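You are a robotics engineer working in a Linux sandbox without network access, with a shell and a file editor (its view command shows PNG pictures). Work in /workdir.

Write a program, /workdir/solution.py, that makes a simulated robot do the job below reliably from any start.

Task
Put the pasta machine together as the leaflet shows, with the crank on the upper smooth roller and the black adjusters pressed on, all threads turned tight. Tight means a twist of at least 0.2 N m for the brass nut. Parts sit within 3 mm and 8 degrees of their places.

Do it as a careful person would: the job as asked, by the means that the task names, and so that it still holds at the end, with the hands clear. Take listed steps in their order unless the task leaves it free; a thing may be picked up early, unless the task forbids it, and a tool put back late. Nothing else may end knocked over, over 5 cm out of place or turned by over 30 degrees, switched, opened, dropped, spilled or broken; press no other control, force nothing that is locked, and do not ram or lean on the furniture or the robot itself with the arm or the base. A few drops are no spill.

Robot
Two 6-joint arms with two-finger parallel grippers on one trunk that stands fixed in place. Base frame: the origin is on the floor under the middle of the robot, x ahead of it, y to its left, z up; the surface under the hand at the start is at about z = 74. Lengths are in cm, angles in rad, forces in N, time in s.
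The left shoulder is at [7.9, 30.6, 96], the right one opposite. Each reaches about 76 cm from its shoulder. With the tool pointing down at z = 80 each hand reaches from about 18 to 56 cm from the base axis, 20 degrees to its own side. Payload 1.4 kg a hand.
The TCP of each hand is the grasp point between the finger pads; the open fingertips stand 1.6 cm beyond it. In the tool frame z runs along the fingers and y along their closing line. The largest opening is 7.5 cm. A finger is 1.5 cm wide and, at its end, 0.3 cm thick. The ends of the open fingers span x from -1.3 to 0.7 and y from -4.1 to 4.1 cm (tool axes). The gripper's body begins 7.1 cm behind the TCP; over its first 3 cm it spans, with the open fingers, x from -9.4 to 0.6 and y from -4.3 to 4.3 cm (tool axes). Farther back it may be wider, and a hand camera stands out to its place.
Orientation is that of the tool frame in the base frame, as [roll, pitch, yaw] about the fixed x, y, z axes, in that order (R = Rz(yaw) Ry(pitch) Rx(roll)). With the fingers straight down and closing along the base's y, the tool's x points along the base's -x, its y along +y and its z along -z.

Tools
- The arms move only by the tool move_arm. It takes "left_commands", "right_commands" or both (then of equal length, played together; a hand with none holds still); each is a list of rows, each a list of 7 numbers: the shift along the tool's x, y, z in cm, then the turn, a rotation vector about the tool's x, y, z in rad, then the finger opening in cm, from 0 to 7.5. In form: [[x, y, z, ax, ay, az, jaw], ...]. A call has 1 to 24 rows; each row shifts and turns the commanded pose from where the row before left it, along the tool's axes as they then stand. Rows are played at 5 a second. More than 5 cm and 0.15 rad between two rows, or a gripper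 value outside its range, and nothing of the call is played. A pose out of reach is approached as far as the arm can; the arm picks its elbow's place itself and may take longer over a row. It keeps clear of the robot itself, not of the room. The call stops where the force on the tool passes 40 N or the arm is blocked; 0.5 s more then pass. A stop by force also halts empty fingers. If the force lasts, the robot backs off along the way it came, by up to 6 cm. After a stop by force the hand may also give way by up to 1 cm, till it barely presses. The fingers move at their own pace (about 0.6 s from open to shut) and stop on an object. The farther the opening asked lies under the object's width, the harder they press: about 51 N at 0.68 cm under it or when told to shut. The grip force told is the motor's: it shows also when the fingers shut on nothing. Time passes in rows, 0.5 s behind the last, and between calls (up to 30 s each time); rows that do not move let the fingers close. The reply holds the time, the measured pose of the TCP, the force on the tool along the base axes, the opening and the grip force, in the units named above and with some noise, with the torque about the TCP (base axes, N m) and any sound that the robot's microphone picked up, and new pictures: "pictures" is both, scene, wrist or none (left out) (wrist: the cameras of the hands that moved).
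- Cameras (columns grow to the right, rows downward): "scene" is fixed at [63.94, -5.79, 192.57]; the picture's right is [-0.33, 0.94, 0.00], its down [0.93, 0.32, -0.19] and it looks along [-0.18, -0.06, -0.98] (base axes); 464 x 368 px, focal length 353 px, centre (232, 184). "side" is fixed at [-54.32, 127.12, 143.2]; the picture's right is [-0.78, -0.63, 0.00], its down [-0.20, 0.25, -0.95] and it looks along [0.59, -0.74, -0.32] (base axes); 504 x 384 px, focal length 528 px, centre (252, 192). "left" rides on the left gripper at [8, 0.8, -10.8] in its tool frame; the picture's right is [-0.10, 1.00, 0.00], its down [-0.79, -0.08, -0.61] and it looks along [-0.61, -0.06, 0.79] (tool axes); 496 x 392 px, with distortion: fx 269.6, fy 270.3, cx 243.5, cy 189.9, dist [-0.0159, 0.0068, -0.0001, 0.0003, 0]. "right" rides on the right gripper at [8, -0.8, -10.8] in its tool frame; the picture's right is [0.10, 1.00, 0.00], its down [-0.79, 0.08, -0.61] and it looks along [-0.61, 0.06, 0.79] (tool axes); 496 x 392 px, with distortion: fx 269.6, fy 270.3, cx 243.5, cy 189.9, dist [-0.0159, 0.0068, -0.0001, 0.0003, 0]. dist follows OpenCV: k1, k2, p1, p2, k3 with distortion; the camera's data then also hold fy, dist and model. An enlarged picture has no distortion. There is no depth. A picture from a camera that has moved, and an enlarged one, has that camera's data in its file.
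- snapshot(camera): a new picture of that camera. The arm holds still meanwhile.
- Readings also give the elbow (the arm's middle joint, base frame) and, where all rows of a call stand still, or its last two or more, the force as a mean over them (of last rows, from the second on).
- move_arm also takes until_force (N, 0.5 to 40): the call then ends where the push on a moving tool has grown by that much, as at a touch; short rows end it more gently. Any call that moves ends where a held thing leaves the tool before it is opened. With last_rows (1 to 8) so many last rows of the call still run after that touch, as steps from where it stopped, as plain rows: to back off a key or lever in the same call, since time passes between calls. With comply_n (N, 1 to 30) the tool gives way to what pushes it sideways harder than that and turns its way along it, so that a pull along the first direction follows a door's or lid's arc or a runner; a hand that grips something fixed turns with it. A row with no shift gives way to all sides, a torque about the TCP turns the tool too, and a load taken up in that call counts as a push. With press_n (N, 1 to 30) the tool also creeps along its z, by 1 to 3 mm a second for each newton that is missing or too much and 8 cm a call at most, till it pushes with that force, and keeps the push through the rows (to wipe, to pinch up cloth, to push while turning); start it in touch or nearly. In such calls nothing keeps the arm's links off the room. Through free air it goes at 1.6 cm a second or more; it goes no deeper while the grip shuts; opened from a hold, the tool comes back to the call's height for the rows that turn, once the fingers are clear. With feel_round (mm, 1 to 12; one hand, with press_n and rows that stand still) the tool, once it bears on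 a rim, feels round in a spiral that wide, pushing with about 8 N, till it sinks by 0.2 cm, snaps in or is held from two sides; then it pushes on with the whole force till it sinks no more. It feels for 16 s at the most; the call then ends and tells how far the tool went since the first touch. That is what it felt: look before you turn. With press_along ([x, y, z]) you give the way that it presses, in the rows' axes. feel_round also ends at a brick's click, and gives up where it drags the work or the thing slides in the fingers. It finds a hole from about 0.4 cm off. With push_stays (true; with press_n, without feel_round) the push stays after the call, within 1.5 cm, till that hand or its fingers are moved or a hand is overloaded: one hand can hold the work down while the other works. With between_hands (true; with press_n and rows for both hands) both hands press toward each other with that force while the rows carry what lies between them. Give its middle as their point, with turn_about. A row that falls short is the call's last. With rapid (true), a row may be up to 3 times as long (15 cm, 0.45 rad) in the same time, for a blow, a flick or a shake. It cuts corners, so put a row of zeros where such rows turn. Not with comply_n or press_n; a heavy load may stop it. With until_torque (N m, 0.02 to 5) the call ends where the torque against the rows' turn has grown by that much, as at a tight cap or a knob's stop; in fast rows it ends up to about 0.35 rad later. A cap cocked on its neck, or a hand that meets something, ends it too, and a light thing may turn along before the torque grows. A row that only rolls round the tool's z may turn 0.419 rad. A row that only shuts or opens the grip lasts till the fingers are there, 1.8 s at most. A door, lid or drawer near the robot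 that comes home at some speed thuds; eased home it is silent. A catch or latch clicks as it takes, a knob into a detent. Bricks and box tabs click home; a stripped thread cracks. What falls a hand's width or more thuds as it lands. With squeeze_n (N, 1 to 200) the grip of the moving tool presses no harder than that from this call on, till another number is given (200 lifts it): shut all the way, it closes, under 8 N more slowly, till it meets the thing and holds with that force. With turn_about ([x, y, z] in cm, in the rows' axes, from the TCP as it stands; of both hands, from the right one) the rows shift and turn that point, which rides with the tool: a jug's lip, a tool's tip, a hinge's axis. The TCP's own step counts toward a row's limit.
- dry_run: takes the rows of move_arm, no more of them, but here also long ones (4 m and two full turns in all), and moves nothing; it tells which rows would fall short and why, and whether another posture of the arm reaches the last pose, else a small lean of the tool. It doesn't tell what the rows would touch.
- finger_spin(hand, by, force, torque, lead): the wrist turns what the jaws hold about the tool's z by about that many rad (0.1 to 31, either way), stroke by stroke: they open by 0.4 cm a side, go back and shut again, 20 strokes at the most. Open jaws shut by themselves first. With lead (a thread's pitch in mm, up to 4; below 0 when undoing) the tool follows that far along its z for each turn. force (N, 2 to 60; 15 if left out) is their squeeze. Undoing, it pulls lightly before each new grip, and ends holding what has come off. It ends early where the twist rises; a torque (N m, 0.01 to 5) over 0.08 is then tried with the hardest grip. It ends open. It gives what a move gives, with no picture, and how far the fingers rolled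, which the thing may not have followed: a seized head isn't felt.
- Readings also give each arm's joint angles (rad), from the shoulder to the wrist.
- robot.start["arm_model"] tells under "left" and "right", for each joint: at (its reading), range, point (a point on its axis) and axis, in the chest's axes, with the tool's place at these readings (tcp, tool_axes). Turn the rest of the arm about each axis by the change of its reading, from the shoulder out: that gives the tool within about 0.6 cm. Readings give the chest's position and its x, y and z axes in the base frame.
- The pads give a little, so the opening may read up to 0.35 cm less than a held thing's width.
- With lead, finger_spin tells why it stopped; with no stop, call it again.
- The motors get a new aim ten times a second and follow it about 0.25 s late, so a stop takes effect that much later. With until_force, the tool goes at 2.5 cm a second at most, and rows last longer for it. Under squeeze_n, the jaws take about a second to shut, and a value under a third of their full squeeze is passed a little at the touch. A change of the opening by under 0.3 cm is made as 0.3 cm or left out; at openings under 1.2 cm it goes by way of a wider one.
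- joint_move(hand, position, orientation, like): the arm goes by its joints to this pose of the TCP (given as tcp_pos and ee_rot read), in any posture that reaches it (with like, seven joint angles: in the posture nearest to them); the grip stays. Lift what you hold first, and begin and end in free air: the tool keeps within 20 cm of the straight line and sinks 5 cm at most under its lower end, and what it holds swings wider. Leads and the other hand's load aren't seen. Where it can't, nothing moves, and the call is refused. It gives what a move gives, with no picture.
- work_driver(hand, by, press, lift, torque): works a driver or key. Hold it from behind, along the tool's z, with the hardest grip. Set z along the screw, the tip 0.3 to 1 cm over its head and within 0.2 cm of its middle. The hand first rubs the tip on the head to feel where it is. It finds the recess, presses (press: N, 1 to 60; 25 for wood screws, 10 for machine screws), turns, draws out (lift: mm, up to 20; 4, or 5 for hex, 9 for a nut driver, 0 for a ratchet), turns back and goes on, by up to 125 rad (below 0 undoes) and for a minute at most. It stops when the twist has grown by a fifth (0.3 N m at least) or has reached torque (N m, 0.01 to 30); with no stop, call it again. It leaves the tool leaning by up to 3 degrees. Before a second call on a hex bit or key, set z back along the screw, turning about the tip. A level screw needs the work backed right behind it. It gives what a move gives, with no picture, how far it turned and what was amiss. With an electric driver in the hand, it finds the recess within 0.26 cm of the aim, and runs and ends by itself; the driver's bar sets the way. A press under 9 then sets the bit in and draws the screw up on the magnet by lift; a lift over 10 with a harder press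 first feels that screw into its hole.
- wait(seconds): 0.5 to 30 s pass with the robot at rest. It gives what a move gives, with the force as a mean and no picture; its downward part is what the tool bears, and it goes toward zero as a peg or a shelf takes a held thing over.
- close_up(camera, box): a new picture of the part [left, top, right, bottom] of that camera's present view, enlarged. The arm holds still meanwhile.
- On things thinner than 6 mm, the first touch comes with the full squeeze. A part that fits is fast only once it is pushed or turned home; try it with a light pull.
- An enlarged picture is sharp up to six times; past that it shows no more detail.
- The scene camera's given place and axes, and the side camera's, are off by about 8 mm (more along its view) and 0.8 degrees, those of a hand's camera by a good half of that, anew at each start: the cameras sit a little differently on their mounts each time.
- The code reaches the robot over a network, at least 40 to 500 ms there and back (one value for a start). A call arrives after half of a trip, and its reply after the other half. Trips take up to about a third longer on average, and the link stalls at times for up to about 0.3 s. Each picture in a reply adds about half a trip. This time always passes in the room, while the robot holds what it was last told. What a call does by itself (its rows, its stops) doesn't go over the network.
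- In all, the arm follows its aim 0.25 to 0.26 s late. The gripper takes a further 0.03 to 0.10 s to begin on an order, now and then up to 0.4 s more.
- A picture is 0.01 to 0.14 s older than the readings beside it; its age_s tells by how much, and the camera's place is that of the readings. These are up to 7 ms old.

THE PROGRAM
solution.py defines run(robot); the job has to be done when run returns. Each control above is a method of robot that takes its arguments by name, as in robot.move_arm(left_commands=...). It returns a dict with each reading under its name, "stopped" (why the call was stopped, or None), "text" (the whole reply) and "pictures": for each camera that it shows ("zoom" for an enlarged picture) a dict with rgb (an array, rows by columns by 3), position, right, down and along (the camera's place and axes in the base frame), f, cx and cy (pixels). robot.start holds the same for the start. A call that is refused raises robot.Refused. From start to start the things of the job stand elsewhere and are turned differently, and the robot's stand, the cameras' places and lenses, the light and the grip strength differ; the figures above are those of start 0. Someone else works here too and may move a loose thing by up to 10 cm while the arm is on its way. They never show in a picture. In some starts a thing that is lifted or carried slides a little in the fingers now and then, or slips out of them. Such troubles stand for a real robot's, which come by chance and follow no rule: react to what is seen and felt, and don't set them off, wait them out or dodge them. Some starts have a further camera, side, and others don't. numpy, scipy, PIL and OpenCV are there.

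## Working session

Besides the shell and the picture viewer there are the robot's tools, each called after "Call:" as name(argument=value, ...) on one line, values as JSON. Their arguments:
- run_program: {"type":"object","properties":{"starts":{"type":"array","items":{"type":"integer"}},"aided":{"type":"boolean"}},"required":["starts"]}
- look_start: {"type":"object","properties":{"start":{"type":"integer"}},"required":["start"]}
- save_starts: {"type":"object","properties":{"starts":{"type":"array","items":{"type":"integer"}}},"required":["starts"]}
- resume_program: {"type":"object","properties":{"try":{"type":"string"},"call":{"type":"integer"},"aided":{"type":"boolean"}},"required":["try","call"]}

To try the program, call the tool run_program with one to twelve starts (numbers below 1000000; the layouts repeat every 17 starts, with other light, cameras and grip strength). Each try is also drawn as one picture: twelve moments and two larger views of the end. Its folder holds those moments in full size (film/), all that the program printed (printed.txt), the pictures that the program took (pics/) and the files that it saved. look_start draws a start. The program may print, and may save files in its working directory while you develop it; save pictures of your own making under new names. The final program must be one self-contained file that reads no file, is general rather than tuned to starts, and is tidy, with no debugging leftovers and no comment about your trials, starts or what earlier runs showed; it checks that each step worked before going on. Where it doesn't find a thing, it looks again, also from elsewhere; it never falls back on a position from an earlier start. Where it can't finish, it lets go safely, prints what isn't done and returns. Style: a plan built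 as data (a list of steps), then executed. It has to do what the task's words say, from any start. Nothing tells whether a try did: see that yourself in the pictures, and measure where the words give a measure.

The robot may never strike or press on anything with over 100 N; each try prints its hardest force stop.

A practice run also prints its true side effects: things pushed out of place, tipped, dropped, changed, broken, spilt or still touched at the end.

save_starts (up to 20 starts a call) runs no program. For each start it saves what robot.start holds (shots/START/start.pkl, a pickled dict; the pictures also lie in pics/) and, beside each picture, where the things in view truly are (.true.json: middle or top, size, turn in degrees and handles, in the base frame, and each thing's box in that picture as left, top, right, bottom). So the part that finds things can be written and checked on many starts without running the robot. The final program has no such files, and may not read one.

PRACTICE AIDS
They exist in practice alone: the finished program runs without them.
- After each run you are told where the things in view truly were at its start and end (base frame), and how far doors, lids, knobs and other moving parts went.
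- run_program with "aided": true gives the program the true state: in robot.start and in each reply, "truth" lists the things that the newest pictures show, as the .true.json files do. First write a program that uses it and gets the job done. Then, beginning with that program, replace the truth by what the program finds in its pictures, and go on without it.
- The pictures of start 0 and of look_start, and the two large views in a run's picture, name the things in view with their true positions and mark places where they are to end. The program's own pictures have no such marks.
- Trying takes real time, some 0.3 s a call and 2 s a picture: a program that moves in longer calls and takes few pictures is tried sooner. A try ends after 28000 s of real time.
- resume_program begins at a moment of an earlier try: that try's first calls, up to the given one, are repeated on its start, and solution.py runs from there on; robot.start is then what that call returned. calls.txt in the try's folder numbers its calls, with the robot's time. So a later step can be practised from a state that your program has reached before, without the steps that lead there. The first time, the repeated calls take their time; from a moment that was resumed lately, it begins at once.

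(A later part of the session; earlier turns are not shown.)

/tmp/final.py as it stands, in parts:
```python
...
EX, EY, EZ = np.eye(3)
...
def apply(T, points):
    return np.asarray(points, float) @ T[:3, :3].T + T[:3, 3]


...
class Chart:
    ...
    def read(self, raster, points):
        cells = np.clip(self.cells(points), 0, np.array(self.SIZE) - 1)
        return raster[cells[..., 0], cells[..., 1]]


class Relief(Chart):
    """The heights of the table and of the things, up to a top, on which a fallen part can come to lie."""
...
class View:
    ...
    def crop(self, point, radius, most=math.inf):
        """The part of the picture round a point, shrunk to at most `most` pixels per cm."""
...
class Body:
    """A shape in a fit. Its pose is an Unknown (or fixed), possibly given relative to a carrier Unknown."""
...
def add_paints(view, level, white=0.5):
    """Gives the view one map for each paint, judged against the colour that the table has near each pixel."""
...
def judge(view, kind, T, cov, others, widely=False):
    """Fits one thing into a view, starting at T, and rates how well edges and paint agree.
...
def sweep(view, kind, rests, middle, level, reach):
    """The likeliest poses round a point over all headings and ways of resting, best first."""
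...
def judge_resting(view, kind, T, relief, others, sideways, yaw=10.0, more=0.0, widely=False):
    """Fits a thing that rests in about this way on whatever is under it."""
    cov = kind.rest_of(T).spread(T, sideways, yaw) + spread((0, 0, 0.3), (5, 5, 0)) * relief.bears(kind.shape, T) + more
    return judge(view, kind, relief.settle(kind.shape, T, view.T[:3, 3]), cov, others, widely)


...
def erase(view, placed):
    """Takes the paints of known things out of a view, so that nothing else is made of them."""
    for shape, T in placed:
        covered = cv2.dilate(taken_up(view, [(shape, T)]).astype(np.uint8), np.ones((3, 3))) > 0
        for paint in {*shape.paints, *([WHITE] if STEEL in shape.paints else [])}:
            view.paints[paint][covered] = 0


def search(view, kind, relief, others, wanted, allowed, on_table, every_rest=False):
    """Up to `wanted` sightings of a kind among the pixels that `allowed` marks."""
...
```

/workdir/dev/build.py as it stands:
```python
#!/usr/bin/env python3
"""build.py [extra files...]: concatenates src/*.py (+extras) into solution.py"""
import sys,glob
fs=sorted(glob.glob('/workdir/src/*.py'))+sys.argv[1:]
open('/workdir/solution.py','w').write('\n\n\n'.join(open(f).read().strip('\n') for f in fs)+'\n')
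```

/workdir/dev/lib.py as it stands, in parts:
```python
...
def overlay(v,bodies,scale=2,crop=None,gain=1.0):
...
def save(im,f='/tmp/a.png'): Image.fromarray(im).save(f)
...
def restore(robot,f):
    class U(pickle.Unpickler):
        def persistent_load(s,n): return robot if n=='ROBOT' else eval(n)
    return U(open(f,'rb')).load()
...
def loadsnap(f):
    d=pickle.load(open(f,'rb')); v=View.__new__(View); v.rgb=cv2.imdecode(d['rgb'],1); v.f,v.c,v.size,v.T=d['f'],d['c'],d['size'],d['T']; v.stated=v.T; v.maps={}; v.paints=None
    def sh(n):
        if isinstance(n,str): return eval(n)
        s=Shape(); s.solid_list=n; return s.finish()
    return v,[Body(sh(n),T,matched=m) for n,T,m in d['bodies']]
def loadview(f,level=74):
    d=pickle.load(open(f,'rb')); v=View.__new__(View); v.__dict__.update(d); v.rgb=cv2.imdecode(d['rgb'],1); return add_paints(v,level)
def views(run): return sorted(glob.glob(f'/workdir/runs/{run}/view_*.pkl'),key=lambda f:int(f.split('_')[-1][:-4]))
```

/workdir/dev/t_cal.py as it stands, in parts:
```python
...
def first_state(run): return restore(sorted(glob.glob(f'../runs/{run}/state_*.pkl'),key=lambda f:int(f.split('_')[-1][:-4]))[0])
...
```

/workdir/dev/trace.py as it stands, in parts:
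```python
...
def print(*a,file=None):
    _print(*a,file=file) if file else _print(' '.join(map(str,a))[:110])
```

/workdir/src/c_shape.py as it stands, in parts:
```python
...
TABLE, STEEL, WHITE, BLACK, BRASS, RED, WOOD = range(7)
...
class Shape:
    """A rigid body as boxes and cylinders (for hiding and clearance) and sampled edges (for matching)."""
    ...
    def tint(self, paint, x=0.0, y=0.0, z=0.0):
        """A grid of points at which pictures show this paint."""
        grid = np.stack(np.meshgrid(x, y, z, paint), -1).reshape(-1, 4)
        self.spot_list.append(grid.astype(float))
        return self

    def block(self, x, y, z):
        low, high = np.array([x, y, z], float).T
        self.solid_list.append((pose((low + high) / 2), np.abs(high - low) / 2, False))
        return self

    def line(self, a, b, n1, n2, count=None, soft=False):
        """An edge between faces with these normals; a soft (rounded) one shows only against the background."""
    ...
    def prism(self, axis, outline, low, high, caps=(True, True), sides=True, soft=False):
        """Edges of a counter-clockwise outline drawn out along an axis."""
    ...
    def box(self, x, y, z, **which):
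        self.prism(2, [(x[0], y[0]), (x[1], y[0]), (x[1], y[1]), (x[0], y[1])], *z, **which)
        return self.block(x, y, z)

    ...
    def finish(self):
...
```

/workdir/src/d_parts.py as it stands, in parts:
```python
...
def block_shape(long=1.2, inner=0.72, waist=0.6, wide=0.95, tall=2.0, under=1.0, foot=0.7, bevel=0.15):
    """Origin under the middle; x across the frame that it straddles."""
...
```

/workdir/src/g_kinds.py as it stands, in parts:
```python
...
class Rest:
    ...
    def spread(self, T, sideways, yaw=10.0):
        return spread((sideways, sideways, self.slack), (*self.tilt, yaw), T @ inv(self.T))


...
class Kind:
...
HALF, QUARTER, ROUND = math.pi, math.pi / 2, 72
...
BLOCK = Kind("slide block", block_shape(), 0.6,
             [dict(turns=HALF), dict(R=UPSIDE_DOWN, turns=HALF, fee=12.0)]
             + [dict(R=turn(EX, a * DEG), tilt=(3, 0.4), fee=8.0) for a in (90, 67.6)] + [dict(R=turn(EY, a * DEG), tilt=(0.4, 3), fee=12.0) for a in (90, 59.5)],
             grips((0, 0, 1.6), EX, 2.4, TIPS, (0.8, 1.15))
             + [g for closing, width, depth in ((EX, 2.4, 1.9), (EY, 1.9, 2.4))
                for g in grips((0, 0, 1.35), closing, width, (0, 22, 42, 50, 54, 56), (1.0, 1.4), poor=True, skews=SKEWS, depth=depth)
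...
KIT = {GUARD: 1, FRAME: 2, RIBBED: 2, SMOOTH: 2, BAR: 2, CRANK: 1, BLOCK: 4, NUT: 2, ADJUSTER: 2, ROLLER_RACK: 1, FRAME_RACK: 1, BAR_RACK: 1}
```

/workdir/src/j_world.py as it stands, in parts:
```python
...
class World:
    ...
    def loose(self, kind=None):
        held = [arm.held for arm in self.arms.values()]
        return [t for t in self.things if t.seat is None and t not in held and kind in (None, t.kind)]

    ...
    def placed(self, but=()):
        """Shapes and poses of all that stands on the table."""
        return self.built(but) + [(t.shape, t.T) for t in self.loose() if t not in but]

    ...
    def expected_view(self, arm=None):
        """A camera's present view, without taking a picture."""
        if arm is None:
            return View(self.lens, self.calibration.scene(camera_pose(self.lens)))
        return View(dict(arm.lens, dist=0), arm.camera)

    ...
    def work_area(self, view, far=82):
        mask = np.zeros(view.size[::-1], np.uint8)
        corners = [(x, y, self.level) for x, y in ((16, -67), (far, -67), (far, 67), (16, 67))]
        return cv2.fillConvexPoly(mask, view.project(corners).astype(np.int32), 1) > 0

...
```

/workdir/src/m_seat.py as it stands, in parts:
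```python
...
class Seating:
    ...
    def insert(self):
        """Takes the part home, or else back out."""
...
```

```bash
cd /workdir/dev; cat > /tmp/t.py <<'E'
import sys; sys.path.insert(0,'/workdir/dev'); sys.argv=sys.argv[:1]
from t_cal import *
import re,time
KIT_=dict(KIT)
for run in sorted(glob.glob('../runs/05[034]_*')):
    run=run.split('/')[-1]
    l=[x for x in open(f'../runs/{run}/log.txt') if 'survey slide block' in x][0]
    old=[float(x) for x in re.findall(r'float64\((\S+?)\)',l)]
    w=first_state(run); v=loadview(views(run)[0],w.level); v.T=w.expected_view().T
    others=w.placed(w.loose(BLOCK)); erase(v,others)
    f=search(v,BLOCK,Relief(w.level),others,5,w.work_area(v,80),w.on_table)
    print(run,old,[round(float(s.score),2) for s in f],flush=True)
E
python3 /tmp/t.py; sed -n 95,215p ../src/e_view.py
```

```text
050_start94 [0.78, 0.73, 0.73, 0.68] [0.8, 0.78, 0.72, 0.71, 0.55]
050_start95 [0.82, 0.82, 0.71, 0.65] [0.75, 0.69, 0.62, 0.52, 0.52]
050_start96 [0.86, 0.8, 0.76, 0.75] [0.82, 0.79, 0.75, 0.73]
050_start97 [0.81, 0.77, 0.76, 0.75] [0.8, 0.77, 0.75, 0.74, 0.51]
050_start98 [0.87, 0.87, 0.79, 0.77] [0.88, 0.83, 0.78, 0.75, 0.54]
050_start99 [0.85, 0.82, 0.82, 0.81] [0.87, 0.85, 0.8, 0.77, 0.41]
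053_start100 [0.79, 0.69, 0.69, 0.67] [0.75, 0.67, 0.66, 0.66, 0.5]
053_start101 [0.87, 0.83, 0.81, 0.75] [0.82, 0.78, 0.74, 0.49]
053_start102 [0.83, 0.73, 0.7, 0.68] [0.86, 0.76, 0.71, 0.7, 0.57]
053_start103 [0.92, 0.9, 0.82, 0.75] [0.89, 0.88, 0.79, 0.76, 0.56]
053_start104 [0.85, 0.73, 0.66, 0.65] [0.85, 0.75, 0.68, 0.56, 0.53]
053_start105 [0.88, 0.82, 0.81, 0.74] [0.83, 0.82, 0.81, 0.7]
054_start106 [0.89, 0.86, 0.85, 0.79] [0.56, 0.5, 0.46, 0.43, 0.42]
054_start107 [0.91, 0.85, 0.85, 0.84] [0.89, 0.84, 0.82, 0.82, 0.53]
054_start108 [0.89, 0.87, 0.86, 0.85] [0.88, 0.87, 0.86, 0.83, 0.41]
054_start109 [0.85, 0.85, 0.81, 0.77] [0.85, 0.82, 0.8, 0.76, 0.53]
054_start110 [0.89, 0.89, 0.8, 0.79] [0.88, 0.54, 0.53, 0.52, 0.52]
054_start111 [0.87, 0.82, 0.81, 0.81] [0.87, 0.86, 0.81, 0.77, 0.55]
    def visible(self, shape, T, blockers, most=700, border=3):
        """Edge points of a shape (own frame) that this picture should show."""
        edges = shape.contour(apply(inv(T), self.T[:3, 3]))
        points = apply(T, edges[:, :3])
        pixels = self.project(points)
        run = np.linalg.norm(self.project(points + 0.1 * edges[:, 3:] @ T[:3, :3].T) - pixels, axis=1) * 10
        keep = self.inside(pixels, border) & ((points - self.T[:3, 3]) @ self.T[:3, 2] > 2)
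        share = np.minimum(1, run * shape.spacing / 3.0) * keep
        share *= min(1.0, 1.6 * most / max(share.sum(), 1))
        keep = np.diff(np.floor(np.cumsum(share)), prepend=0) > 0
        edges, points = edges[keep], points[keep]
        return edges[~blockers.hidden(self.T[:3, 3], points)]

    def normals(self, points, directions):
        pixels = self.project(points)
        along = unit(self.project(points + 0.02 * directions) - pixels)
        return pixels, along[:, ::-1] * (-1, 1)

    def edge_profile(self, pixels, normals, reach):
        """Edge strength across each point at whole-pixel steps from -reach to reach."""
        steps = np.arange(-reach - 1, reach + 2)
        along = normals[:, ::-1] * (1, -1)
        line = pixels[:, None] + steps[None, :, None] * normals[:, None]
        side = [cv2.remap(self.tones, (line + k * along[:, None]).astype(np.float32), None, cv2.INTER_LINEAR,
                          borderMode=cv2.BORDER_REPLICATE) for k in (-1.5, 0, 1.5)]
        mean = sum(side) / 3
        across = np.linalg.norm(mean[:, 2:] - mean[:, :-2], axis=2) / 2
        lengthwise = np.linalg.norm(side[2] - side[0], axis=2)[:, 1:-1] / 3
        return np.maximum(across - 0.8 * lengthwise, 0)

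    def match(self, pixels, normals, reach):
        """For each point the offset to the likeliest edge across it, and how clear that edge is (0..1)."""
        strength = self.edge_profile(pixels, normals, reach + 1)
        before, here, after = strength[:, :-2], strength[:, 1:-1], strength[:, 2:]
        place = np.arange(-reach, reach + 1) + np.clip(0.5 * (before - after) / np.minimum(before - 2 * here + after, -1e-6), -0.5, 0.5)
        clear = np.maximum(here - 0.008, 0) * (here >= before) * (here > after)
        clear = clear / (clear + 0.035)
        best = np.argmax(clear * np.exp(-1.5 * (place / reach) ** 2), 1)
        rows = np.arange(len(pixels))
        return place[rows, best], clear[rows, best]

    def response(self, blur):
        """Per edge direction, how near each pixel is to a clear edge of that direction."""
        if "raw" not in self.maps:
            gx, gy = (cv2.Sobel(self.tones, cv2.CV_32F, *d, ksize=3) / 8 for d in ((1, 0), (0, 1)))
            xx, yy, xy = (gx * gx).sum(2), (gy * gy).sum(2), (gx * gy).sum(2)
            angle = 0.5 * np.arctan2(2 * xy, xx - yy)
            size = np.sqrt(np.hypot(xx - yy, 2 * xy))
            size = np.maximum(size - 0.008, 0) * (size > 0.6 * cv2.dilate(size, np.ones((3, 3))))
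            size = size / (size + 0.035)
            self.maps["raw"] = [(size * np.maximum(np.cos(2 * (angle - k * math.pi / self.BINS)), 0) ** 3).astype(np.float32)
                                for k in range(self.BINS)]
        if blur not in self.maps:
            disc = cv2.getStructuringElement(cv2.MORPH_ELLIPSE, (2 * blur - 1, 2 * blur - 1))
            self.maps[blur] = np.stack([cv2.GaussianBlur(cv2.dilate(m, disc), (0, 0), 0.5 * blur) for m in self.maps["raw"]])
        return self.maps[blur]

    def bins(self, normals):
        return np.round(np.arctan2(normals[:, 1], normals[:, 0]) * self.BINS / math.pi).astype(int) % self.BINS

    def slide(self, pixels, normals, reach, blur):
        """Mean edge response of a point set for every shift within reach: the shifts and their scores."""
        steps = np.arange(-(reach // blur), reach // blur + 1) * blur
        x, y = (np.clip(np.round(pixels[:, k]).astype(int)[:, None] + steps, 0, self.size[k] - 1) for k in (0, 1))
        score = self.response(blur)[self.bins(normals)[:, None, None], y[:, :, None], x[:, None, :]].mean(0)
        return np.stack(np.meshgrid(steps, steps), -1).reshape(-1, 2), score.ravel()


class Unknown:
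    """A pose to be estimated: its prior mean and information about a centre, and the present estimate."""

    def __init__(self, T, cov, centre=None):
        self.prior, self.T = T, T
        self.centre = T[:3, 3].copy() if centre is None else np.array(centre, float)
        self.cov = np.array(cov, float)
        self.info = np.linalg.inv(self.cov)

    @property
    def offset(self):
        return offset_of(self.T, self.prior, self.centre)

    @property
    def strain(self):
        return self.offset @ self.info @ self.offset

    @property
    def pivot(self):
        return apply(self.T @ inv(self.prior), self.centre)


def spread(shifts, turns, R=None):
    """Covariance from standard deviations in cm and degrees along the axes R."""
    cov = np.diag(np.concatenate([np.broadcast_to(shifts, 3), np.broadcast_to(turns, 3) * DEG]) ** 2)
    if R is None:
        return cov
    axes = np.kron(np.eye(2), R[:3, :3])
    return axes @ cov @ axes.T


class Body:
    """A shape in a fit. Its pose is an Unknown (or fixed), possibly given relative to a carrier Unknown."""

    def __init__(self, shape, where, carrier=None, matched=True):
        self.shape, self.where, self.carrier, self.matched = shape, where, carrier, matched
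        self.support, self.seen = 0.0, 0

    @property
    def T(self):
        own = self.where.T if isinstance(self.where, Unknown) else self.where
        return own if self.carrier is None else self.carrier.T @ own


def edge_rows(view, camera, body, edges, reach, columns):
    """Residuals (pixels), clearness and Jacobian of one body's edge points in one view."""
    T = body.T
    points = apply(T, edges[:, :3])
    pixels, normals = view.normals(points, edges[:, 3:] @ T[:3, :3].T)
    residual, clear = view.match(pixels, normals, reach)
    local = (points - view.T[:3, 3]) @ view.T[:3, :3]
    g = normals * view.f / local[:, 2:]
    g = np.hstack([g, -(g * local[:, :2]).sum(1, keepdims=True) / local[:, 2:]]) @ view.T[:3, :3].T
```

```bash
cd /workdir/dev; cat > /tmp/t.py <<'E'
import sys; sys.path.insert(0,'/workdir/dev'); sys.argv=sys.argv[:1]
from t_cal import *
import re,time
def old(long=1.2, inner=0.73, waist=0.6, wide=0.94, tall=1.91, under=1.0, foot=0.71):
    half = [(long, -wide), (long, wide), (inner, wide), (inner, waist)]
    half += [(-x, y) for x, y in half[:1:-1]]
    outline = half + [(-x, -y) for x, y in half]
    s = Shape(0.08).prism(2, outline, under, tall, (False, True), False)
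    s.box((-foot, foot), (-waist, waist), (0, under), caps=(True, False)).block((-long, long), (-waist, waist), (under, tall))
    for side in (-1, 1):
        x = sorted((side * inner, side * long))
        s.box(x, (-wide, wide), (under, tall), caps=(False, False))
        s.line((side * long, -wide, under), (side * long, wide, under), side * EX, -EZ)
    return s.tint(WHITE, (-0.8, 0, 0.8), (-0.3, 0.3), tall).finish()
def mk(shape): return Kind('b',shape,.6,[dict(turns=HALF)],order=2)
kinds=[mk(old()),mk(block_shape()),mk(block_shape(inner=.73,wide=.94,foot=.71)),mk(block_shape(long=1.19,inner=.74,wide=.93,foot=.71))]
tot=[]
for run in sorted(glob.glob('../runs/05[034]_*')):
    run=run.split('/')[-1]
    w=first_state(run); v=loadview(views(run)[0],w.level); v.T=w.expected_view().T
    others=w.placed(w.loose(BLOCK)); erase(v,others); row=[]
    for k in kinds:
        f=search(v,k,Relief(w.level),others,5,w.work_area(v,80),w.on_table)
        row.append([round(float(s.score),2) for s in f[:4]])
    print(run,row,flush=True); tot.append([np.mean(r) for r in row])
print(np.mean(tot,0))
E
python3 /tmp/t.py
```

```text
050_start94 [[0.77, 0.73, 0.73, 0.68], [0.8, 0.78, 0.72, 0.71], [0.81, 0.75, 0.75, 0.71], [0.79, 0.74, 0.73, 0.68]]
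050_start95 [[0.82, 0.82, 0.64, 0.61], [0.75, 0.69, 0.62, 0.52], [0.78, 0.67, 0.59, 0.58], [0.77, 0.66, 0.58, 0.58]]
050_start96 [[0.86, 0.79, 0.76, 0.75], [0.82, 0.79, 0.75, 0.73], [0.81, 0.78, 0.74, 0.73], [0.79, 0.76, 0.72, 0.71]]
050_start97 [[0.81, 0.77, 0.75, 0.73], [0.8, 0.77, 0.75, 0.74], [0.8, 0.76, 0.74, 0.72], [0.78, 0.74, 0.72, 0.71]]
050_start98 [[0.87, 0.87, 0.79, 0.77], [0.88, 0.83, 0.78, 0.75], [0.89, 0.84, 0.78, 0.76], [0.84, 0.82, 0.77, 0.75]]
050_start99 [[0.85, 0.82, 0.82, 0.81], [0.87, 0.85, 0.8, 0.77], [0.84, 0.79, 0.78, 0.77], [0.82, 0.78, 0.78, 0.76]]
053_start100 [[0.79, 0.69, 0.68, 0.66], [0.75, 0.67, 0.66, 0.66], [0.74, 0.7, 0.68, 0.66], [0.73, 0.71, 0.68, 0.67]]
053_start101 [[0.87, 0.81, 0.74, 0.48], [0.82, 0.78, 0.74, 0.49], [0.81, 0.79, 0.75], [0.8, 0.79, 0.74]]
053_start102 [[0.83, 0.73, 0.7, 0.67], [0.86, 0.76, 0.71, 0.7], [0.83, 0.74, 0.7, 0.7], [0.8, 0.71, 0.69, 0.67]]
053_start103 [[0.92, 0.91, 0.83, 0.75], [0.89, 0.88, 0.79, 0.76], [0.91, 0.84, 0.78, 0.73], [0.9, 0.84, 0.78, 0.73]]
053_start104 [[0.85, 0.72, 0.66, 0.55], [0.85, 0.75, 0.68, 0.56], [0.86, 0.74, 0.68, 0.52], [0.83, 0.7, 0.64, 0.52]]
053_start105 [[0.88, 0.82, 0.81, 0.74], [0.83, 0.82, 0.81, 0.7], [0.85, 0.8, 0.78, 0.7], [0.84, 0.8, 0.76, 0.69]]
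054_start106 [[0.55, 0.54, 0.54, 0.54], [0.56, 0.5, 0.46, 0.43], [0.55, 0.55, 0.52, 0.52], [0.56, 0.52, 0.51, 0.42]]
054_start107 [[0.9, 0.85, 0.85, 0.83], [0.89, 0.84, 0.82, 0.82], [0.87, 0.87, 0.85, 0.82], [0.87, 0.85, 0.83, 0.78]]
054_start108 [[0.89, 0.87, 0.86, 0.85], [0.88, 0.87, 0.86, 0.83], [0.88, 0.88, 0.87, 0.87], [0.86, 0.86, 0.84, 0.84]]
054_start109 [[0.85, 0.84, 0.83, 0.77], [0.85, 0.82, 0.8, 0.76], [0.88, 0.79, 0.79, 0.78], [0.86, 0.79, 0.78, 0.77]]
054_start110 [[0.88, 0.56, 0.54, 0.5], [0.88, 0.54, 0.53, 0.52], [0.89, 0.53, 0.53, 0.52], [0.86, 0.54, 0.53, 0.53]]
054_start111 [[0.88, 0.82, 0.81, 0.81], [0.87, 0.86, 0.81, 0.77], [0.87, 0.84, 0.78, 0.77], [0.86, 0.82, 0.77, 0.74]]
[0.762 0.749 0.754 0.738]
```

```bash
cd /workdir/dev; python3 - <<'E'
s=open('/tmp/t.py').read()
s=s.replace("kinds=[mk(old()),mk(block_shape()),mk(block_shape(inner=.73,wide=.94,foot=.71)),mk(block_shape(long=1.19,inner=.74,wide=.93,foot=.71))]",
'''kinds=[mk(old()),mk(block_shape())]
def variant(a,b,n=4):
    def stake(self, x, y, z, bevel):
        rim = np.array([(x[0], y[0]), (x[1], y[0]), (x[1], y[1]), (x[0], y[1])])
        sole = rim + bevel * np.sign(rim.mean(0) - rim)
        for k, side in enumerate((-EY, EX, EY, -EX)):
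            self.line((*rim[k], z[0] + bevel), (*rim[k - 3], z[0] + bevel), side, side - EZ,soft=a)
            self.line((*sole[k], z[0]), (*sole[k - 3], z[0]), side*b - EZ, -EZ)
        return self.box(x, y, (z[0] + bevel, z[1]), caps=(False, False)).block(sole[:2, 0], sole[1:3, 1], z)
    Shape.stake=stake; return mk(block_shape())
kinds+=[variant(True,1),variant(False,0),variant(False,.4)]
for c in (482,484,505,507):
    run='054_start108'; w=restore(f'../runs/{run}/state_434.pkl'); v,bodies=loadsnap(f'../runs/{run}/ov/{c:04d}_slide_block.pkl'); add_paints(v,w.level,white=.1)
    others=[(b.shape,b.T) for b in bodies[1:]]; centre=apply(bodies[0].T,BLOCK.shape.centre); relief=Relief(w.level)
    s=max((judge_resting(v,BLOCK,T,relief,others,1.0,6.0,spread(.2,.4),True) for _,_,T in sweep(v,BLOCK,[(5,BLOCK.rests[5])],centre,w.level,2.5)[:2]),key=lambda s:s.score)
    print(c,[round(float(judge(v,k,s.T,spread(.2,2),others,True).score),2) for k in kinds])
''').replace("print(run,row,flush=True)","print(run,[float(round(np.mean(r),2)) for r in row],[min(r) for r in row],flush=True)")
open('/tmp/t.py','w').write(s)
E
python3 /tmp/t.py
```

```text
482 [0.78, 0.85, 0.85, 0.85, 0.85]
484 [0.75, 0.82, 0.82, 0.82, 0.82]
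505 [0.7, 0.84, 0.83, 0.85, 0.85]
507 [0.66, 0.74, 0.71, 0.77, 0.74]
050_start94 [0.73, 0.75, 0.75, 0.75, 0.75] [0.68, 0.71, 0.71, 0.71, 0.71]
050_start95 [0.72, 0.64, 0.64, 0.64, 0.64] [0.61, 0.52, 0.52, 0.52, 0.52]
050_start96 [0.79, 0.77, 0.77, 0.77, 0.77] [0.75, 0.73, 0.73, 0.73, 0.73]
050_start97 [0.76, 0.77, 0.77, 0.77, 0.77] [0.73, 0.74, 0.74, 0.74, 0.74]
050_start98 [0.82, 0.81, 0.81, 0.81, 0.81] [0.77, 0.75, 0.75, 0.75, 0.75]
050_start99 [0.82, 0.82, 0.82, 0.82, 0.82] [0.81, 0.77, 0.77, 0.77, 0.77]
053_start100 [0.7, 0.68, 0.68, 0.68, 0.68] [0.66, 0.66, 0.66, 0.66, 0.66]
053_start101 [0.72, 0.71, 0.71, 0.71, 0.71] [0.48, 0.49, 0.49, 0.49, 0.49]
053_start102 [0.73, 0.76, 0.76, 0.76, 0.76] [0.67, 0.7, 0.7, 0.7, 0.7]
053_start103 [0.85, 0.83, 0.83, 0.83, 0.83] [0.75, 0.76, 0.76, 0.76, 0.76]
053_start104 [0.7, 0.71, 0.71, 0.71, 0.71] [0.55, 0.56, 0.56, 0.56, 0.56]
053_start105 [0.81, 0.79, 0.79, 0.79, 0.79] [0.74, 0.7, 0.7, 0.7, 0.7]
054_start106 [0.54, 0.49, 0.49, 0.49, 0.49] [0.54, 0.43, 0.43, 0.43, 0.43]
054_start107 [0.86, 0.84, 0.84, 0.84, 0.84] [0.83, 0.82, 0.82, 0.82, 0.82]
054_start108 [0.87, 0.86, 0.86, 0.86, 0.86] [0.85, 0.83, 0.83, 0.83, 0.83]
054_start109 [0.82, 0.81, 0.81, 0.81, 0.81] [0.77, 0.76, 0.76, 0.76, 0.76]
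054_start110 [0.62, 0.62, 0.62, 0.62, 0.62] [0.5, 0.52, 0.52, 0.52, 0.52]
054_start111 [0.83, 0.83, 0.83, 0.83, 0.83] [0.81, 0.77, 0.77, 0.77, 0.77]
[0.762 0.749 0.749 0.749 0.749]
```

```bash
cd /workdir/dev; python3 - <<'E'
s=open('/tmp/t.py').read()
s=s[:s.index('def variant')]+'''
run='050_start95'; w=first_state(run); v=loadview(views(run)[0],w.level); v.T=w.expected_view().T
rows=[]
for k in kinds:
    ims=[]
    for t in w.loose(BLOCK):
        s=judge_resting(v,k,t.T,Relief(w.level),[],1.5); print(round(s.score,2),round(s.paint,2),end=' | ')
        p=v.crop(s.centre,2.6,60.); im=overlay(p,[Body(k.shape,s.T)],300/p.size[0]); ims.append(cv2.resize(im,(300,300)))
    rows.append(np.hstack(ims)); print()
save(np.vstack(rows),'/tmp/m.jpg')
'''
open('/tmp/t2.py','w').write(s)
E
python3 /tmp/t2.py
```

```text
0.82 1.0 | 0.82 1.0 | 0.71 1.0 | 0.64 1.0 | 
0.85 1.0 | 0.75 1.0 | 0.75 1.0 | 0.69 1.0 | 
```

View /tmp/m.jpg

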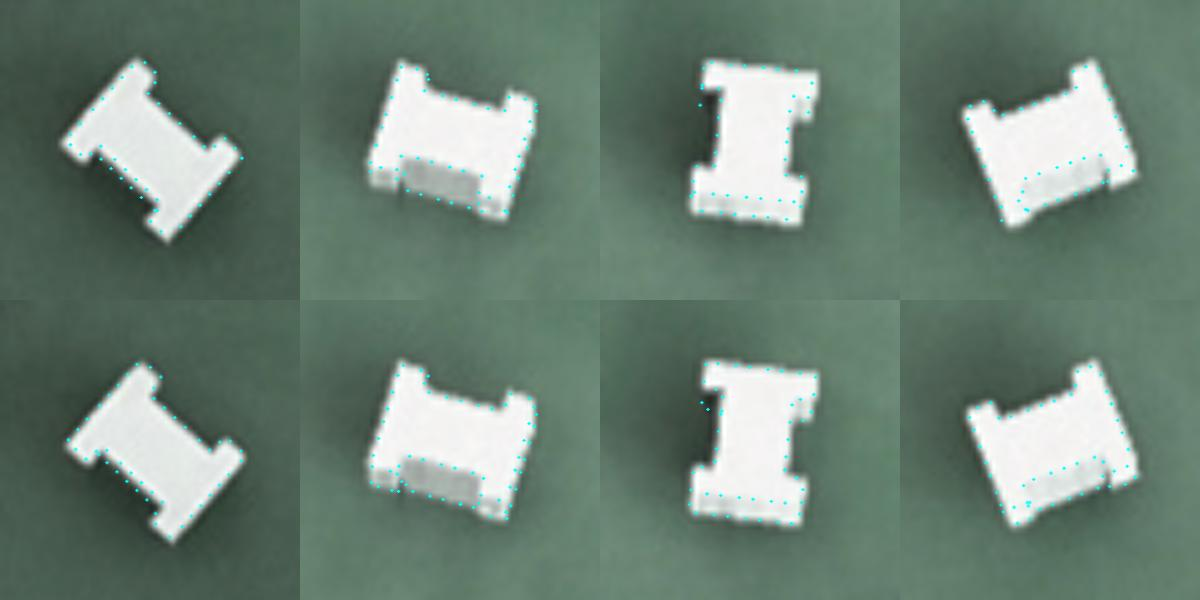

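```bash
cd /workdir; python3 dev/build.py dev/trace.py; wc -l solution.py src/*.py; ls runs | tail -8
```

```text
  3512 solution.py
    86 src/a_geom.py
    87 src/b_kin.py
   186 src/c_shape.py
    48 src/c_tground.py
   117 src/d_parts.py
    44 src/d_tool.py
   355 src/e_view.py
   238 src/f_find.py
   129 src/g_kinds.py
   113 src/h_calib.py
   228 src/i_arm.py
   374 src/j_world.py
   220 src/k_motion.py
   193 src/l_plan.py
   201 src/m_handle.py
   384 src/m_seat.py
   112 src/m_thread.py
    73 src/m_tpress.py
   129 src/n_job.py
   100 src/o_run.py
  6929 total
053_start104
053_start105
054_start106
054_start107
054_start108
054_start109
054_start110
054_start111
```

Call:
run_program(starts=[112,113,114,115,116,117])

```text
start 112: the program ran to its end; ended at 2030 s after 1078 calls; force stops 0; side effects: none; picture: runs/055_start112/film.png
truly, at the start (base frame, cm): machine base middle [49.6, 11.0, 80.6], turned -88.0 degrees; smooth roller middle [61.0, 26.9, 75.3], turned -88.0 degrees; ribbed roller middle [46.0, 38.1, 76.6], turned -107.0 degrees; smooth roller middle [52.2, 36.3, 76.6], turned -107.0 degrees; ribbed roller middle [33.5, 41.8, 76.6], turned -107.0 degrees; slide block middle [34.6, 14.0, 75.0], turned -141.0 degrees; slide block middle [36.7, 21.4, 75.0], turned 138.0 degrees; side frame middle [55.6, -21.8, 79.9], turned -101.0 degrees; top bar middle [67.0, -7.2, 75.1], turned -33.0 degrees; slide block middle [61.5, 3.0, 75.0], turned -168.0 degrees; slide block middle [36.5, 7.9, 75.0], turned -103.0 degrees; side frame middle [54.2, -28.7, 79.9], turned -101.0 degrees; top bar middle [37.8, -22.2, 76.3], turned -93.0 degrees; gear guard middle [66.2, 35.0, 79.4], turned -4.0 degrees; crank handle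 middle [35.0, -1.2, 75.0], turned -96.0 degrees; brass nut middle [43.2, -32.5, 74.9], turned -143.0 degrees
truly, at the end (base frame, cm): machine base middle [42.7, 4.3, 80.6], turned -98.0 degrees; smooth roller middle [45.9, 1.6, 82.1], turned -98.0 degrees; ribbed roller middle [39.0, 2.3, 79.5], turned -98.0 degrees; smooth roller middle [45.9, 1.4, 79.5], turned -98.0 degrees; ribbed roller middle [39.0, 2.5, 82.1], turned -98.0 degrees; slide block middle [37.9, -5.2, 83.6], turned -98.0 degrees; slide block middle [44.9, -6.2, 83.6], turned 82.0 degrees; side frame middle [41.4, -5.7, 80.3], turned -98.0 degrees; top bar middle [43.7, 10.7, 85.8], turned -98.0 degrees; slide block middle [40.2, 11.2, 83.6], turned -98.0 degrees; slide block middle [47.1, 10.3, 83.6], turned -98.0 degrees; side frame middle [43.7, 10.7, 80.3], turned -98.0 degrees; top bar middle [41.4, -5.8, 85.8], turned -98.0 degrees; gear guard middle [44.0, 13.6, 80.6], turned -98.0 degrees; crank handle middle [44.2, -10.8, 79.2], turned -98.0 degrees; brass nut middle [41.4, -5.7, 86.9], turned 63.0 degrees
fit the top bar at the guard end: the top bar at the guard end does not go in
the pasta machine is put together

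start 113: the program ran to its end; ended at 3632 s after 2229 calls; force stops 0; side effects: pm crank on the floor; picture: runs/055_start113/film.png
truly, at the start (base frame, cm): machine base middle [49.9, -2.4, 80.6], turned 91.0 degrees; smooth roller middle [40.6, 27.3, 76.6], turned -89.0 degrees; ribbed roller middle [47.1, 27.4, 76.6], turned -89.0 degrees; smooth roller middle [60.7, 29.3, 75.5], turned 149.0 degrees; ribbed roller middle [34.1, 27.1, 76.6], turned -89.0 degrees; slide block middle [32.6, 2.2, 75.0], turned -62.0 degrees; slide block middle [46.8, -21.2, 75.0], turned 93.0 degrees; side frame middle [54.5, -28.7, 79.9], turned -91.0 degrees; top bar middle [41.8, -27.6, 75.8], turned 172.0 degrees; slide block middle [29.4, 27.7, 75.0], turned 158.0 degrees; slide block middle [39.1, 11.2, 75.0], turned 131.0 degrees; side frame middle [54.4, -35.7, 79.9], turned -91.0 degrees; top bar middle [51.6, -44.9, 75.1], turned 141.0 degrees; gear guard middle [65.8, 14.6, 79.4], turned 135.0 degrees; crank handle middle [35.4, -10.1, 75.0], turned -70.0 degrees; brass nut middle [65.4, -10.0, 74.9], turned -94.0 degrees
truly, at the end (base frame, cm): machine base middle [44.1, -2.3, 80.6], turned 90.0 degrees; smooth roller middle [40.7, 0.2, 82.1], turned 90.0 degrees; ribbed roller middle [47.6, 0.0, 79.5], turned 90.0 degrees; smooth roller middle [40.6, 0.2, 79.5], turned 90.0 degrees; ribbed roller middle [47.7, 0.0, 82.1], turned 90.0 degrees; slide block middle [47.6, -8.8, 83.6], turned -92.0 degrees; slide block middle [40.7, 7.8, 83.6], turned 90.0 degrees; side frame middle [44.1, -8.8, 80.3], turned -90.0 degrees; top bar middle [44.1, 7.8, 85.8], turned 90.0 degrees; slide block middle [40.6, -8.7, 83.6], turned 90.0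 degrees; slide block middle [47.7, 7.8, 83.6], turned -90.0 degrees; side frame middle [44.2, 7.8, 80.3], turned -90.0 degrees; top bar middle [44.1, -8.8, 85.8], turned 89.0 degrees; gear guard middle [44.0, -11.8, 80.6], turned 89.0 degrees; crank handle middle [23.5, -31.5, 1.0], turned -158.0 degrees; brass nut middle [44.2, 7.8, 86.9], turned -101.0 degrees
bring the base within reach: the slide block slipped out of the fingers
fit the front slide block at the crank end: the slide block is not where it was
fit the top bar at the crank end: the fingers missed the top bar
fit the top bar at the crank end: the top bar slipped out of the fingers
fit the adjuster at the guard end: the adjuster slipped out of the fingers
the crank has left the fingers
fit the crank: the crank slipped out of the fingers
fit the crank: the crank slipped out of the fingers
fit the crank: no crank is in sight
fit the crank: the crank is not where it was
fit the crank: no hand can get at the crank
fit the crank: no crank is in sight
fit the crank: no crank is in sight
fit the crank: no crank is in sight
not done: fit the crank; settle the crank; draw the hands back

start 114: the program ran to its end; ended at 2329 s after 1129 calls; force stops 0; side effects: none; picture: runs/055_start114/film.png
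truly, at the start (base frame, cm): machine base middle [62.1, 6.4, 80.6], turned 72.0 degrees; smooth roller middle [46.5, 42.7, 76.6], turned -85.0 degrees; ribbed roller middle [53.0, 43.3, 76.6], turned -85.0 degrees; smooth roller middle [59.4, 43.8, 76.6], turned -85.0 degrees; ribbed roller middle [40.0, 42.2, 76.6], turned -85.0 degrees; slide block middle [34.4, 40.8, 75.0], turned 123.0 degrees; slide block middle [39.6, -0.9, 75.0], turned 174.0 degrees; side frame middle [58.4, -14.6, 79.9], turned -81.0 degrees; top bar middle [62.5, -16.9, 75.9], turned 98.0 degrees; slide block middle [34.6, 45.7, 75.0], turned 154.0 degrees; slide block middle [55.6, 23.7, 75.0], turned -176.0 degrees; side frame middle [59.5, -21.5, 79.9], turned -81.0 degrees; top bar middle [40.0, -15.9, 76.3], turned -61.0 degrees; gear guard middle [73.7, 34.7, 79.4], turned -73.0 degrees; crank handle middle [40.5, 8.1, 75.0], turned -122.0 degrees; brass nut middle [47.2, 21.7, 74.9], turned 149.0 degrees
truly, at the end (base frame, cm): machine base middle [41.8, 5.4, 80.6], turned 86.0 degrees; smooth roller middle [38.4, 8.0, 79.5], turned 86.0 degrees; ribbed roller middle [45.3, 7.4, 79.5], turned 86.0 degrees; smooth roller middle [38.4, 7.8, 82.1], turned 86.0 degrees; ribbed roller middle [45.4, 7.3, 82.1], turned 86.0 degrees; slide block middle [38.9, 15.6, 83.6], turned 86.0 degrees; slide block middle [37.8, -0.9, 83.6], turned 86.0 degrees; side frame middle [41.3, -1.1, 80.3], turned -94.0 degrees; top bar middle [42.4, 15.5, 85.8], turned 86.0 degrees; slide block middle [44.8, -1.4, 83.6], turned 86.0 degrees; slide block middle [45.9, 15.2, 83.6], turned -94.0 degrees; side frame middle [42.4, 15.4, 80.3], turned -94.0 degrees; top bar middle [41.3, -1.1, 85.8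], turned 86.0 degrees; gear guard middle [41.2, -4.1, 80.6], turned 86.0 degrees; crank handle middle [39.2, 20.3, 79.2], turned 86.0 degrees; brass nut middle [41.3, -1.1, 86.9], turned -19.0 degrees
tighten the brass nut at the guard end: the hand does not settle over the nut
the pasta machine is put together

start 115: the program ran to its end; ended at 2057 s after 1196 calls; force stops 0; side effects: none; picture: runs/055_start115/film.png
truly, at the start (base frame, cm): machine base middle [54.6, 2.0, 80.6], turned -92.0 degrees; smooth roller middle [43.8, 32.3, 76.6], turned -90.0 degrees; ribbed roller middle [50.3, 32.3, 76.6], turned -90.0 degrees; smooth roller middle [56.8, 32.2, 76.6], turned -90.0 degrees; ribbed roller middle [37.3, 32.3, 76.6], turned -90.0 degrees; slide block middle [65.9, 9.2, 75.0], turned 172.0 degrees; slide block middle [70.5, 4.7, 75.0], turned -74.0 degrees; side frame middle [65.0, -22.4, 79.9], turned -73.0 degrees; top bar middle [46.1, -22.3, 76.3], turned -112.0 degrees; slide block middle [73.2, -5.1, 75.0], turned 149.0 degrees; slide block middle [67.8, -8.7, 75.0], turned 178.0 degrees; side frame middle [67.1, -29.1, 79.9], turned -73.0 degrees; top bar middle [36.0, -36.0, 75.1], turned 4.0 degrees; gear guard middle [68.3, 20.3, 79.4], turned 149.0 degrees; crank handle middle [39.6, 5.6, 75.0], turned -114.0 degrees; brass nut middle [49.9, -35.5, 74.9], turned -47.0 degrees
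truly, at the end (base frame, cm): machine base middle [43.5, 2.6, 80.6], turned -92.0 degrees; smooth roller middle [47.0, 0.1, 79.5], turned -92.0 degrees; ribbed roller middle [39.9, 0.4, 79.5], turned -92.0 degrees; smooth roller middle [46.9, 0.1, 82.1], turned -92.0 degrees; ribbed roller middle [40.0, 0.4, 82.1], turned -92.0 degrees; slide block middle [47.2, 8.9, 83.6], turned -92.0 degrees; slide block middle [53.3, 56.3, 74.9], turned 69.0 degrees; side frame middle [43.7, 9.1, 80.3], turned -92.0 degrees; top bar middle [46.1, -22.3, 76.3], turned -112.0 degrees; slide block middle [74.5, -3.9, 74.9], turned 145.0 degrees; slide block middle [46.7, -7.6, 83.6], turned 87.0 degrees; side frame middle [43.2, -7.5, 80.3], turned -92.0 degrees; top bar middle [36.0, -36.0, 75.1], turned 4.0 degrees; gear guard middle [68.3, 20.3, 79.4], turned 149.0 degrees; crank handle middle [47.7, -47.2, 75.0], turned 149.0 degrees; brass nut middle [49.9, -35.5, 74.9], turned -47.0 degrees
fit the front slide block at the guard end: the slide block slipped out of the fingers
fit the front slide block at the guard end: the slide block is not where it was
fit the front slide block at the guard end: the fingers missed the slide block
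fit the front slide block at the guard end: the fingers missed the slide block
fit the front slide block at the guard end: the slide block is not where it was
fit the front slide block at the guard end: the slide block is not where it was
fit the front slide block at the guard end: the slide block is not where it was
fit the front slide block at the guard end: the slide block is not where it was
not done: fit the front slide block at the guard end; fit the front slide block at the crank end; fit the top

start 116: the program ran to its end; ended at 713 s after 406 calls; force stops 0; side effects: none; picture: runs/055_start116/film.png
truly, at the start (base frame, cm): machine base middle [55.4, 6.3, 80.6], turned -89.0 degrees; smooth roller middle [45.7, 34.1, 76.6], turned -74.0 degrees; ribbed roller middle [51.9, 35.9, 76.6], turned -74.0 degrees; smooth roller middle [68.4, 43.5, 75.3], turned -83.0 degrees; ribbed roller middle [39.5, 32.2, 76.6], turned -74.0 degrees; slide block middle [67.3, 0.7, 75.0], turned 104.0 degrees; slide block middle [38.5, -13.2, 75.0], turned 165.0 degrees; side frame middle [56.3, -24.2, 79.9], turned -69.0 degrees; top bar middle [38.4, -26.6, 76.1], turned -136.0 degrees; slide block middle [77.4, 28.9, 75.0], turned 139.0 degrees; slide block middle [34.2, -13.1, 75.0], turned -180.0 degrees; side frame middle [58.8, -30.7, 79.9], turned -69.0 degrees; top bar middle [39.2, -44.0, 75.1], turned -164.0 degrees; gear guard middle [70.5, 17.0, 79.4], turned -26.0 degrees; crank handle middle [42.4, -2.1, 75.0], turned -90.0 degrees; brass nut middle [71.1, -25.3, 74.9], turned -180.0 degrees
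truly, at the end (base frame, cm): machine base middle [42.5, 4.1, 80.6], turned -92.0 degrees; smooth roller middle [45.9, 1.8, 79.5], turned -92.0 degrees; ribbed roller middle [38.9, 1.8, 79.5], turned -92.0 degrees; smooth roller middle [68.4, 43.5, 75.3], turned -83.0 degrees; ribbed roller middle [39.5, 32.2, 76.6], turned -74.0 degrees; slide block middle [45.0, -36.9, 75.0], turned 121.0 degrees; slide block middle [38.5, -13.2, 75.0], turned 165.0 degrees; side frame middle [42.7, 10.6, 80.3], turned -92.0 degrees; top bar middle [38.4, -26.6, 76.1], turned -136.0 degrees; slide block middle [77.4, 28.9, 75.0], turned 139.0 degrees; slide block middle [34.2, -13.1, 75.0], turned -180.0 degrees; side frame middle [42.1, -6.1, 80.3], turned -92.0 degrees; top bar middle [39.2, -44.0, 75.1], turned -164.0 degrees; gear guard middle [70.5, 17.0, 79.4], turned -26.0 degrees; crank handle middle [49.3, -44.5, 75.0], turned 119.0 degrees; brass nut middle [71.1, -25.3, 74.9], turned -180.0 degrees
fit the upper smooth roller: no hand can get at the smooth roller
fit the upper smooth roller: no hand can get at the smooth roller
fit the upper smooth roller: no hand can get at the smooth roller
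fit the upper smooth roller: no hand can get at the smooth roller
fit the upper smooth roller: no hand can get at the smooth roller
fit the upper smooth roller: no hand can get at the smooth roller
fit the upper smooth roller: no hand can get at the smooth roller
fit the upper smooth roller: no hand can get at the smooth roller
not done: fit the upper smooth roller; fit the upper ribbed roller; fit the rear slide block at the guard end;

start 117: the program ran to its end; ended at 1832 s after 991 calls; force stops 0; side effects: none; picture: runs/055_start117/film.png
truly, at the start (base frame, cm): machine base middle [49.9, 2.4, 80.6], turned -91.0 degrees; smooth roller middle [47.2, 34.4, 76.6], turned -100.0 degrees; ribbed roller middle [53.6, 33.3, 76.6], turned -100.0 degrees; smooth roller middle [70.6, 27.7, 75.4], turned 6.0 degrees; ribbed roller middle [40.8, 35.5, 76.6], turned -100.0 degrees; slide block middle [63.7, 15.1, 75.0], turned 156.0 degrees; slide block middle [50.4, 17.8, 75.0], turned 21.0 degrees; side frame middle [54.7, -24.0, 79.9], turned -90.0 degrees; top bar middle [28.9, -20.2, 75.1], turned -177.0 degrees; slide block middle [66.6, 10.1, 75.0], turned 177.0 degrees; slide block middle [60.8, 9.8, 75.0], turned 13.0 degrees; side frame middle [54.7, -31.0, 79.9], turned -90.0 degrees; top bar middle [38.4, -31.7, 76.3], turned 95.0 degrees; gear guard middle [64.5, -1.1, 79.4], turned 140.0 degrees; crank handle middle [33.7, -7.0, 75.0], turned -94.0 degrees; brass nut middle [52.6, -14.8, 74.9], turned -46.0 degrees
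truly, at the end (base frame, cm): machine base middle [40.9, 1.7, 80.6], turned -92.0 degrees; smooth roller middle [44.3, -0.9, 79.5], turned -92.0 degrees; ribbed roller middle [37.3, -0.4, 79.5], turned -92.0 degrees; smooth roller middle [44.3, -0.7, 82.1], turned -92.0 degrees; ribbed roller middle [37.3, -0.6, 82.1], turned -92.0 degrees; slide block middle [37.7, 8.4, 83.6], turned -92.0 degrees; slide block middle [44.0, -8.5, 83.6], turned 88.0 degrees; side frame middle [41.2, 8.2, 80.3], turned -92.0 degrees; top bar middle [41.2, 8.2, 85.8], turned -92.0 degrees; slide block middle [37.0, -8.2, 83.6], turned 88.0 degrees; slide block middle [44.6, 8.1, 83.6], turned 88.0 degrees; side frame middle [40.5, -8.4, 80.3], turned -92.0 degrees; top bar middle [40.5, -8.4, 85.8], turned -92.0 degrees; gear guard middle [41.2, 11.2, 80.6], turned -92.0 degrees; crank handle middle [43.8, -13.2, 79.2], turned -92.0 degrees; brass nut middle [40.5, -8.4, 86.9], turned 155.0 degrees
tighten the brass nut at the crank end: the hand does not settle over the nut
the pasta machine is put together
```

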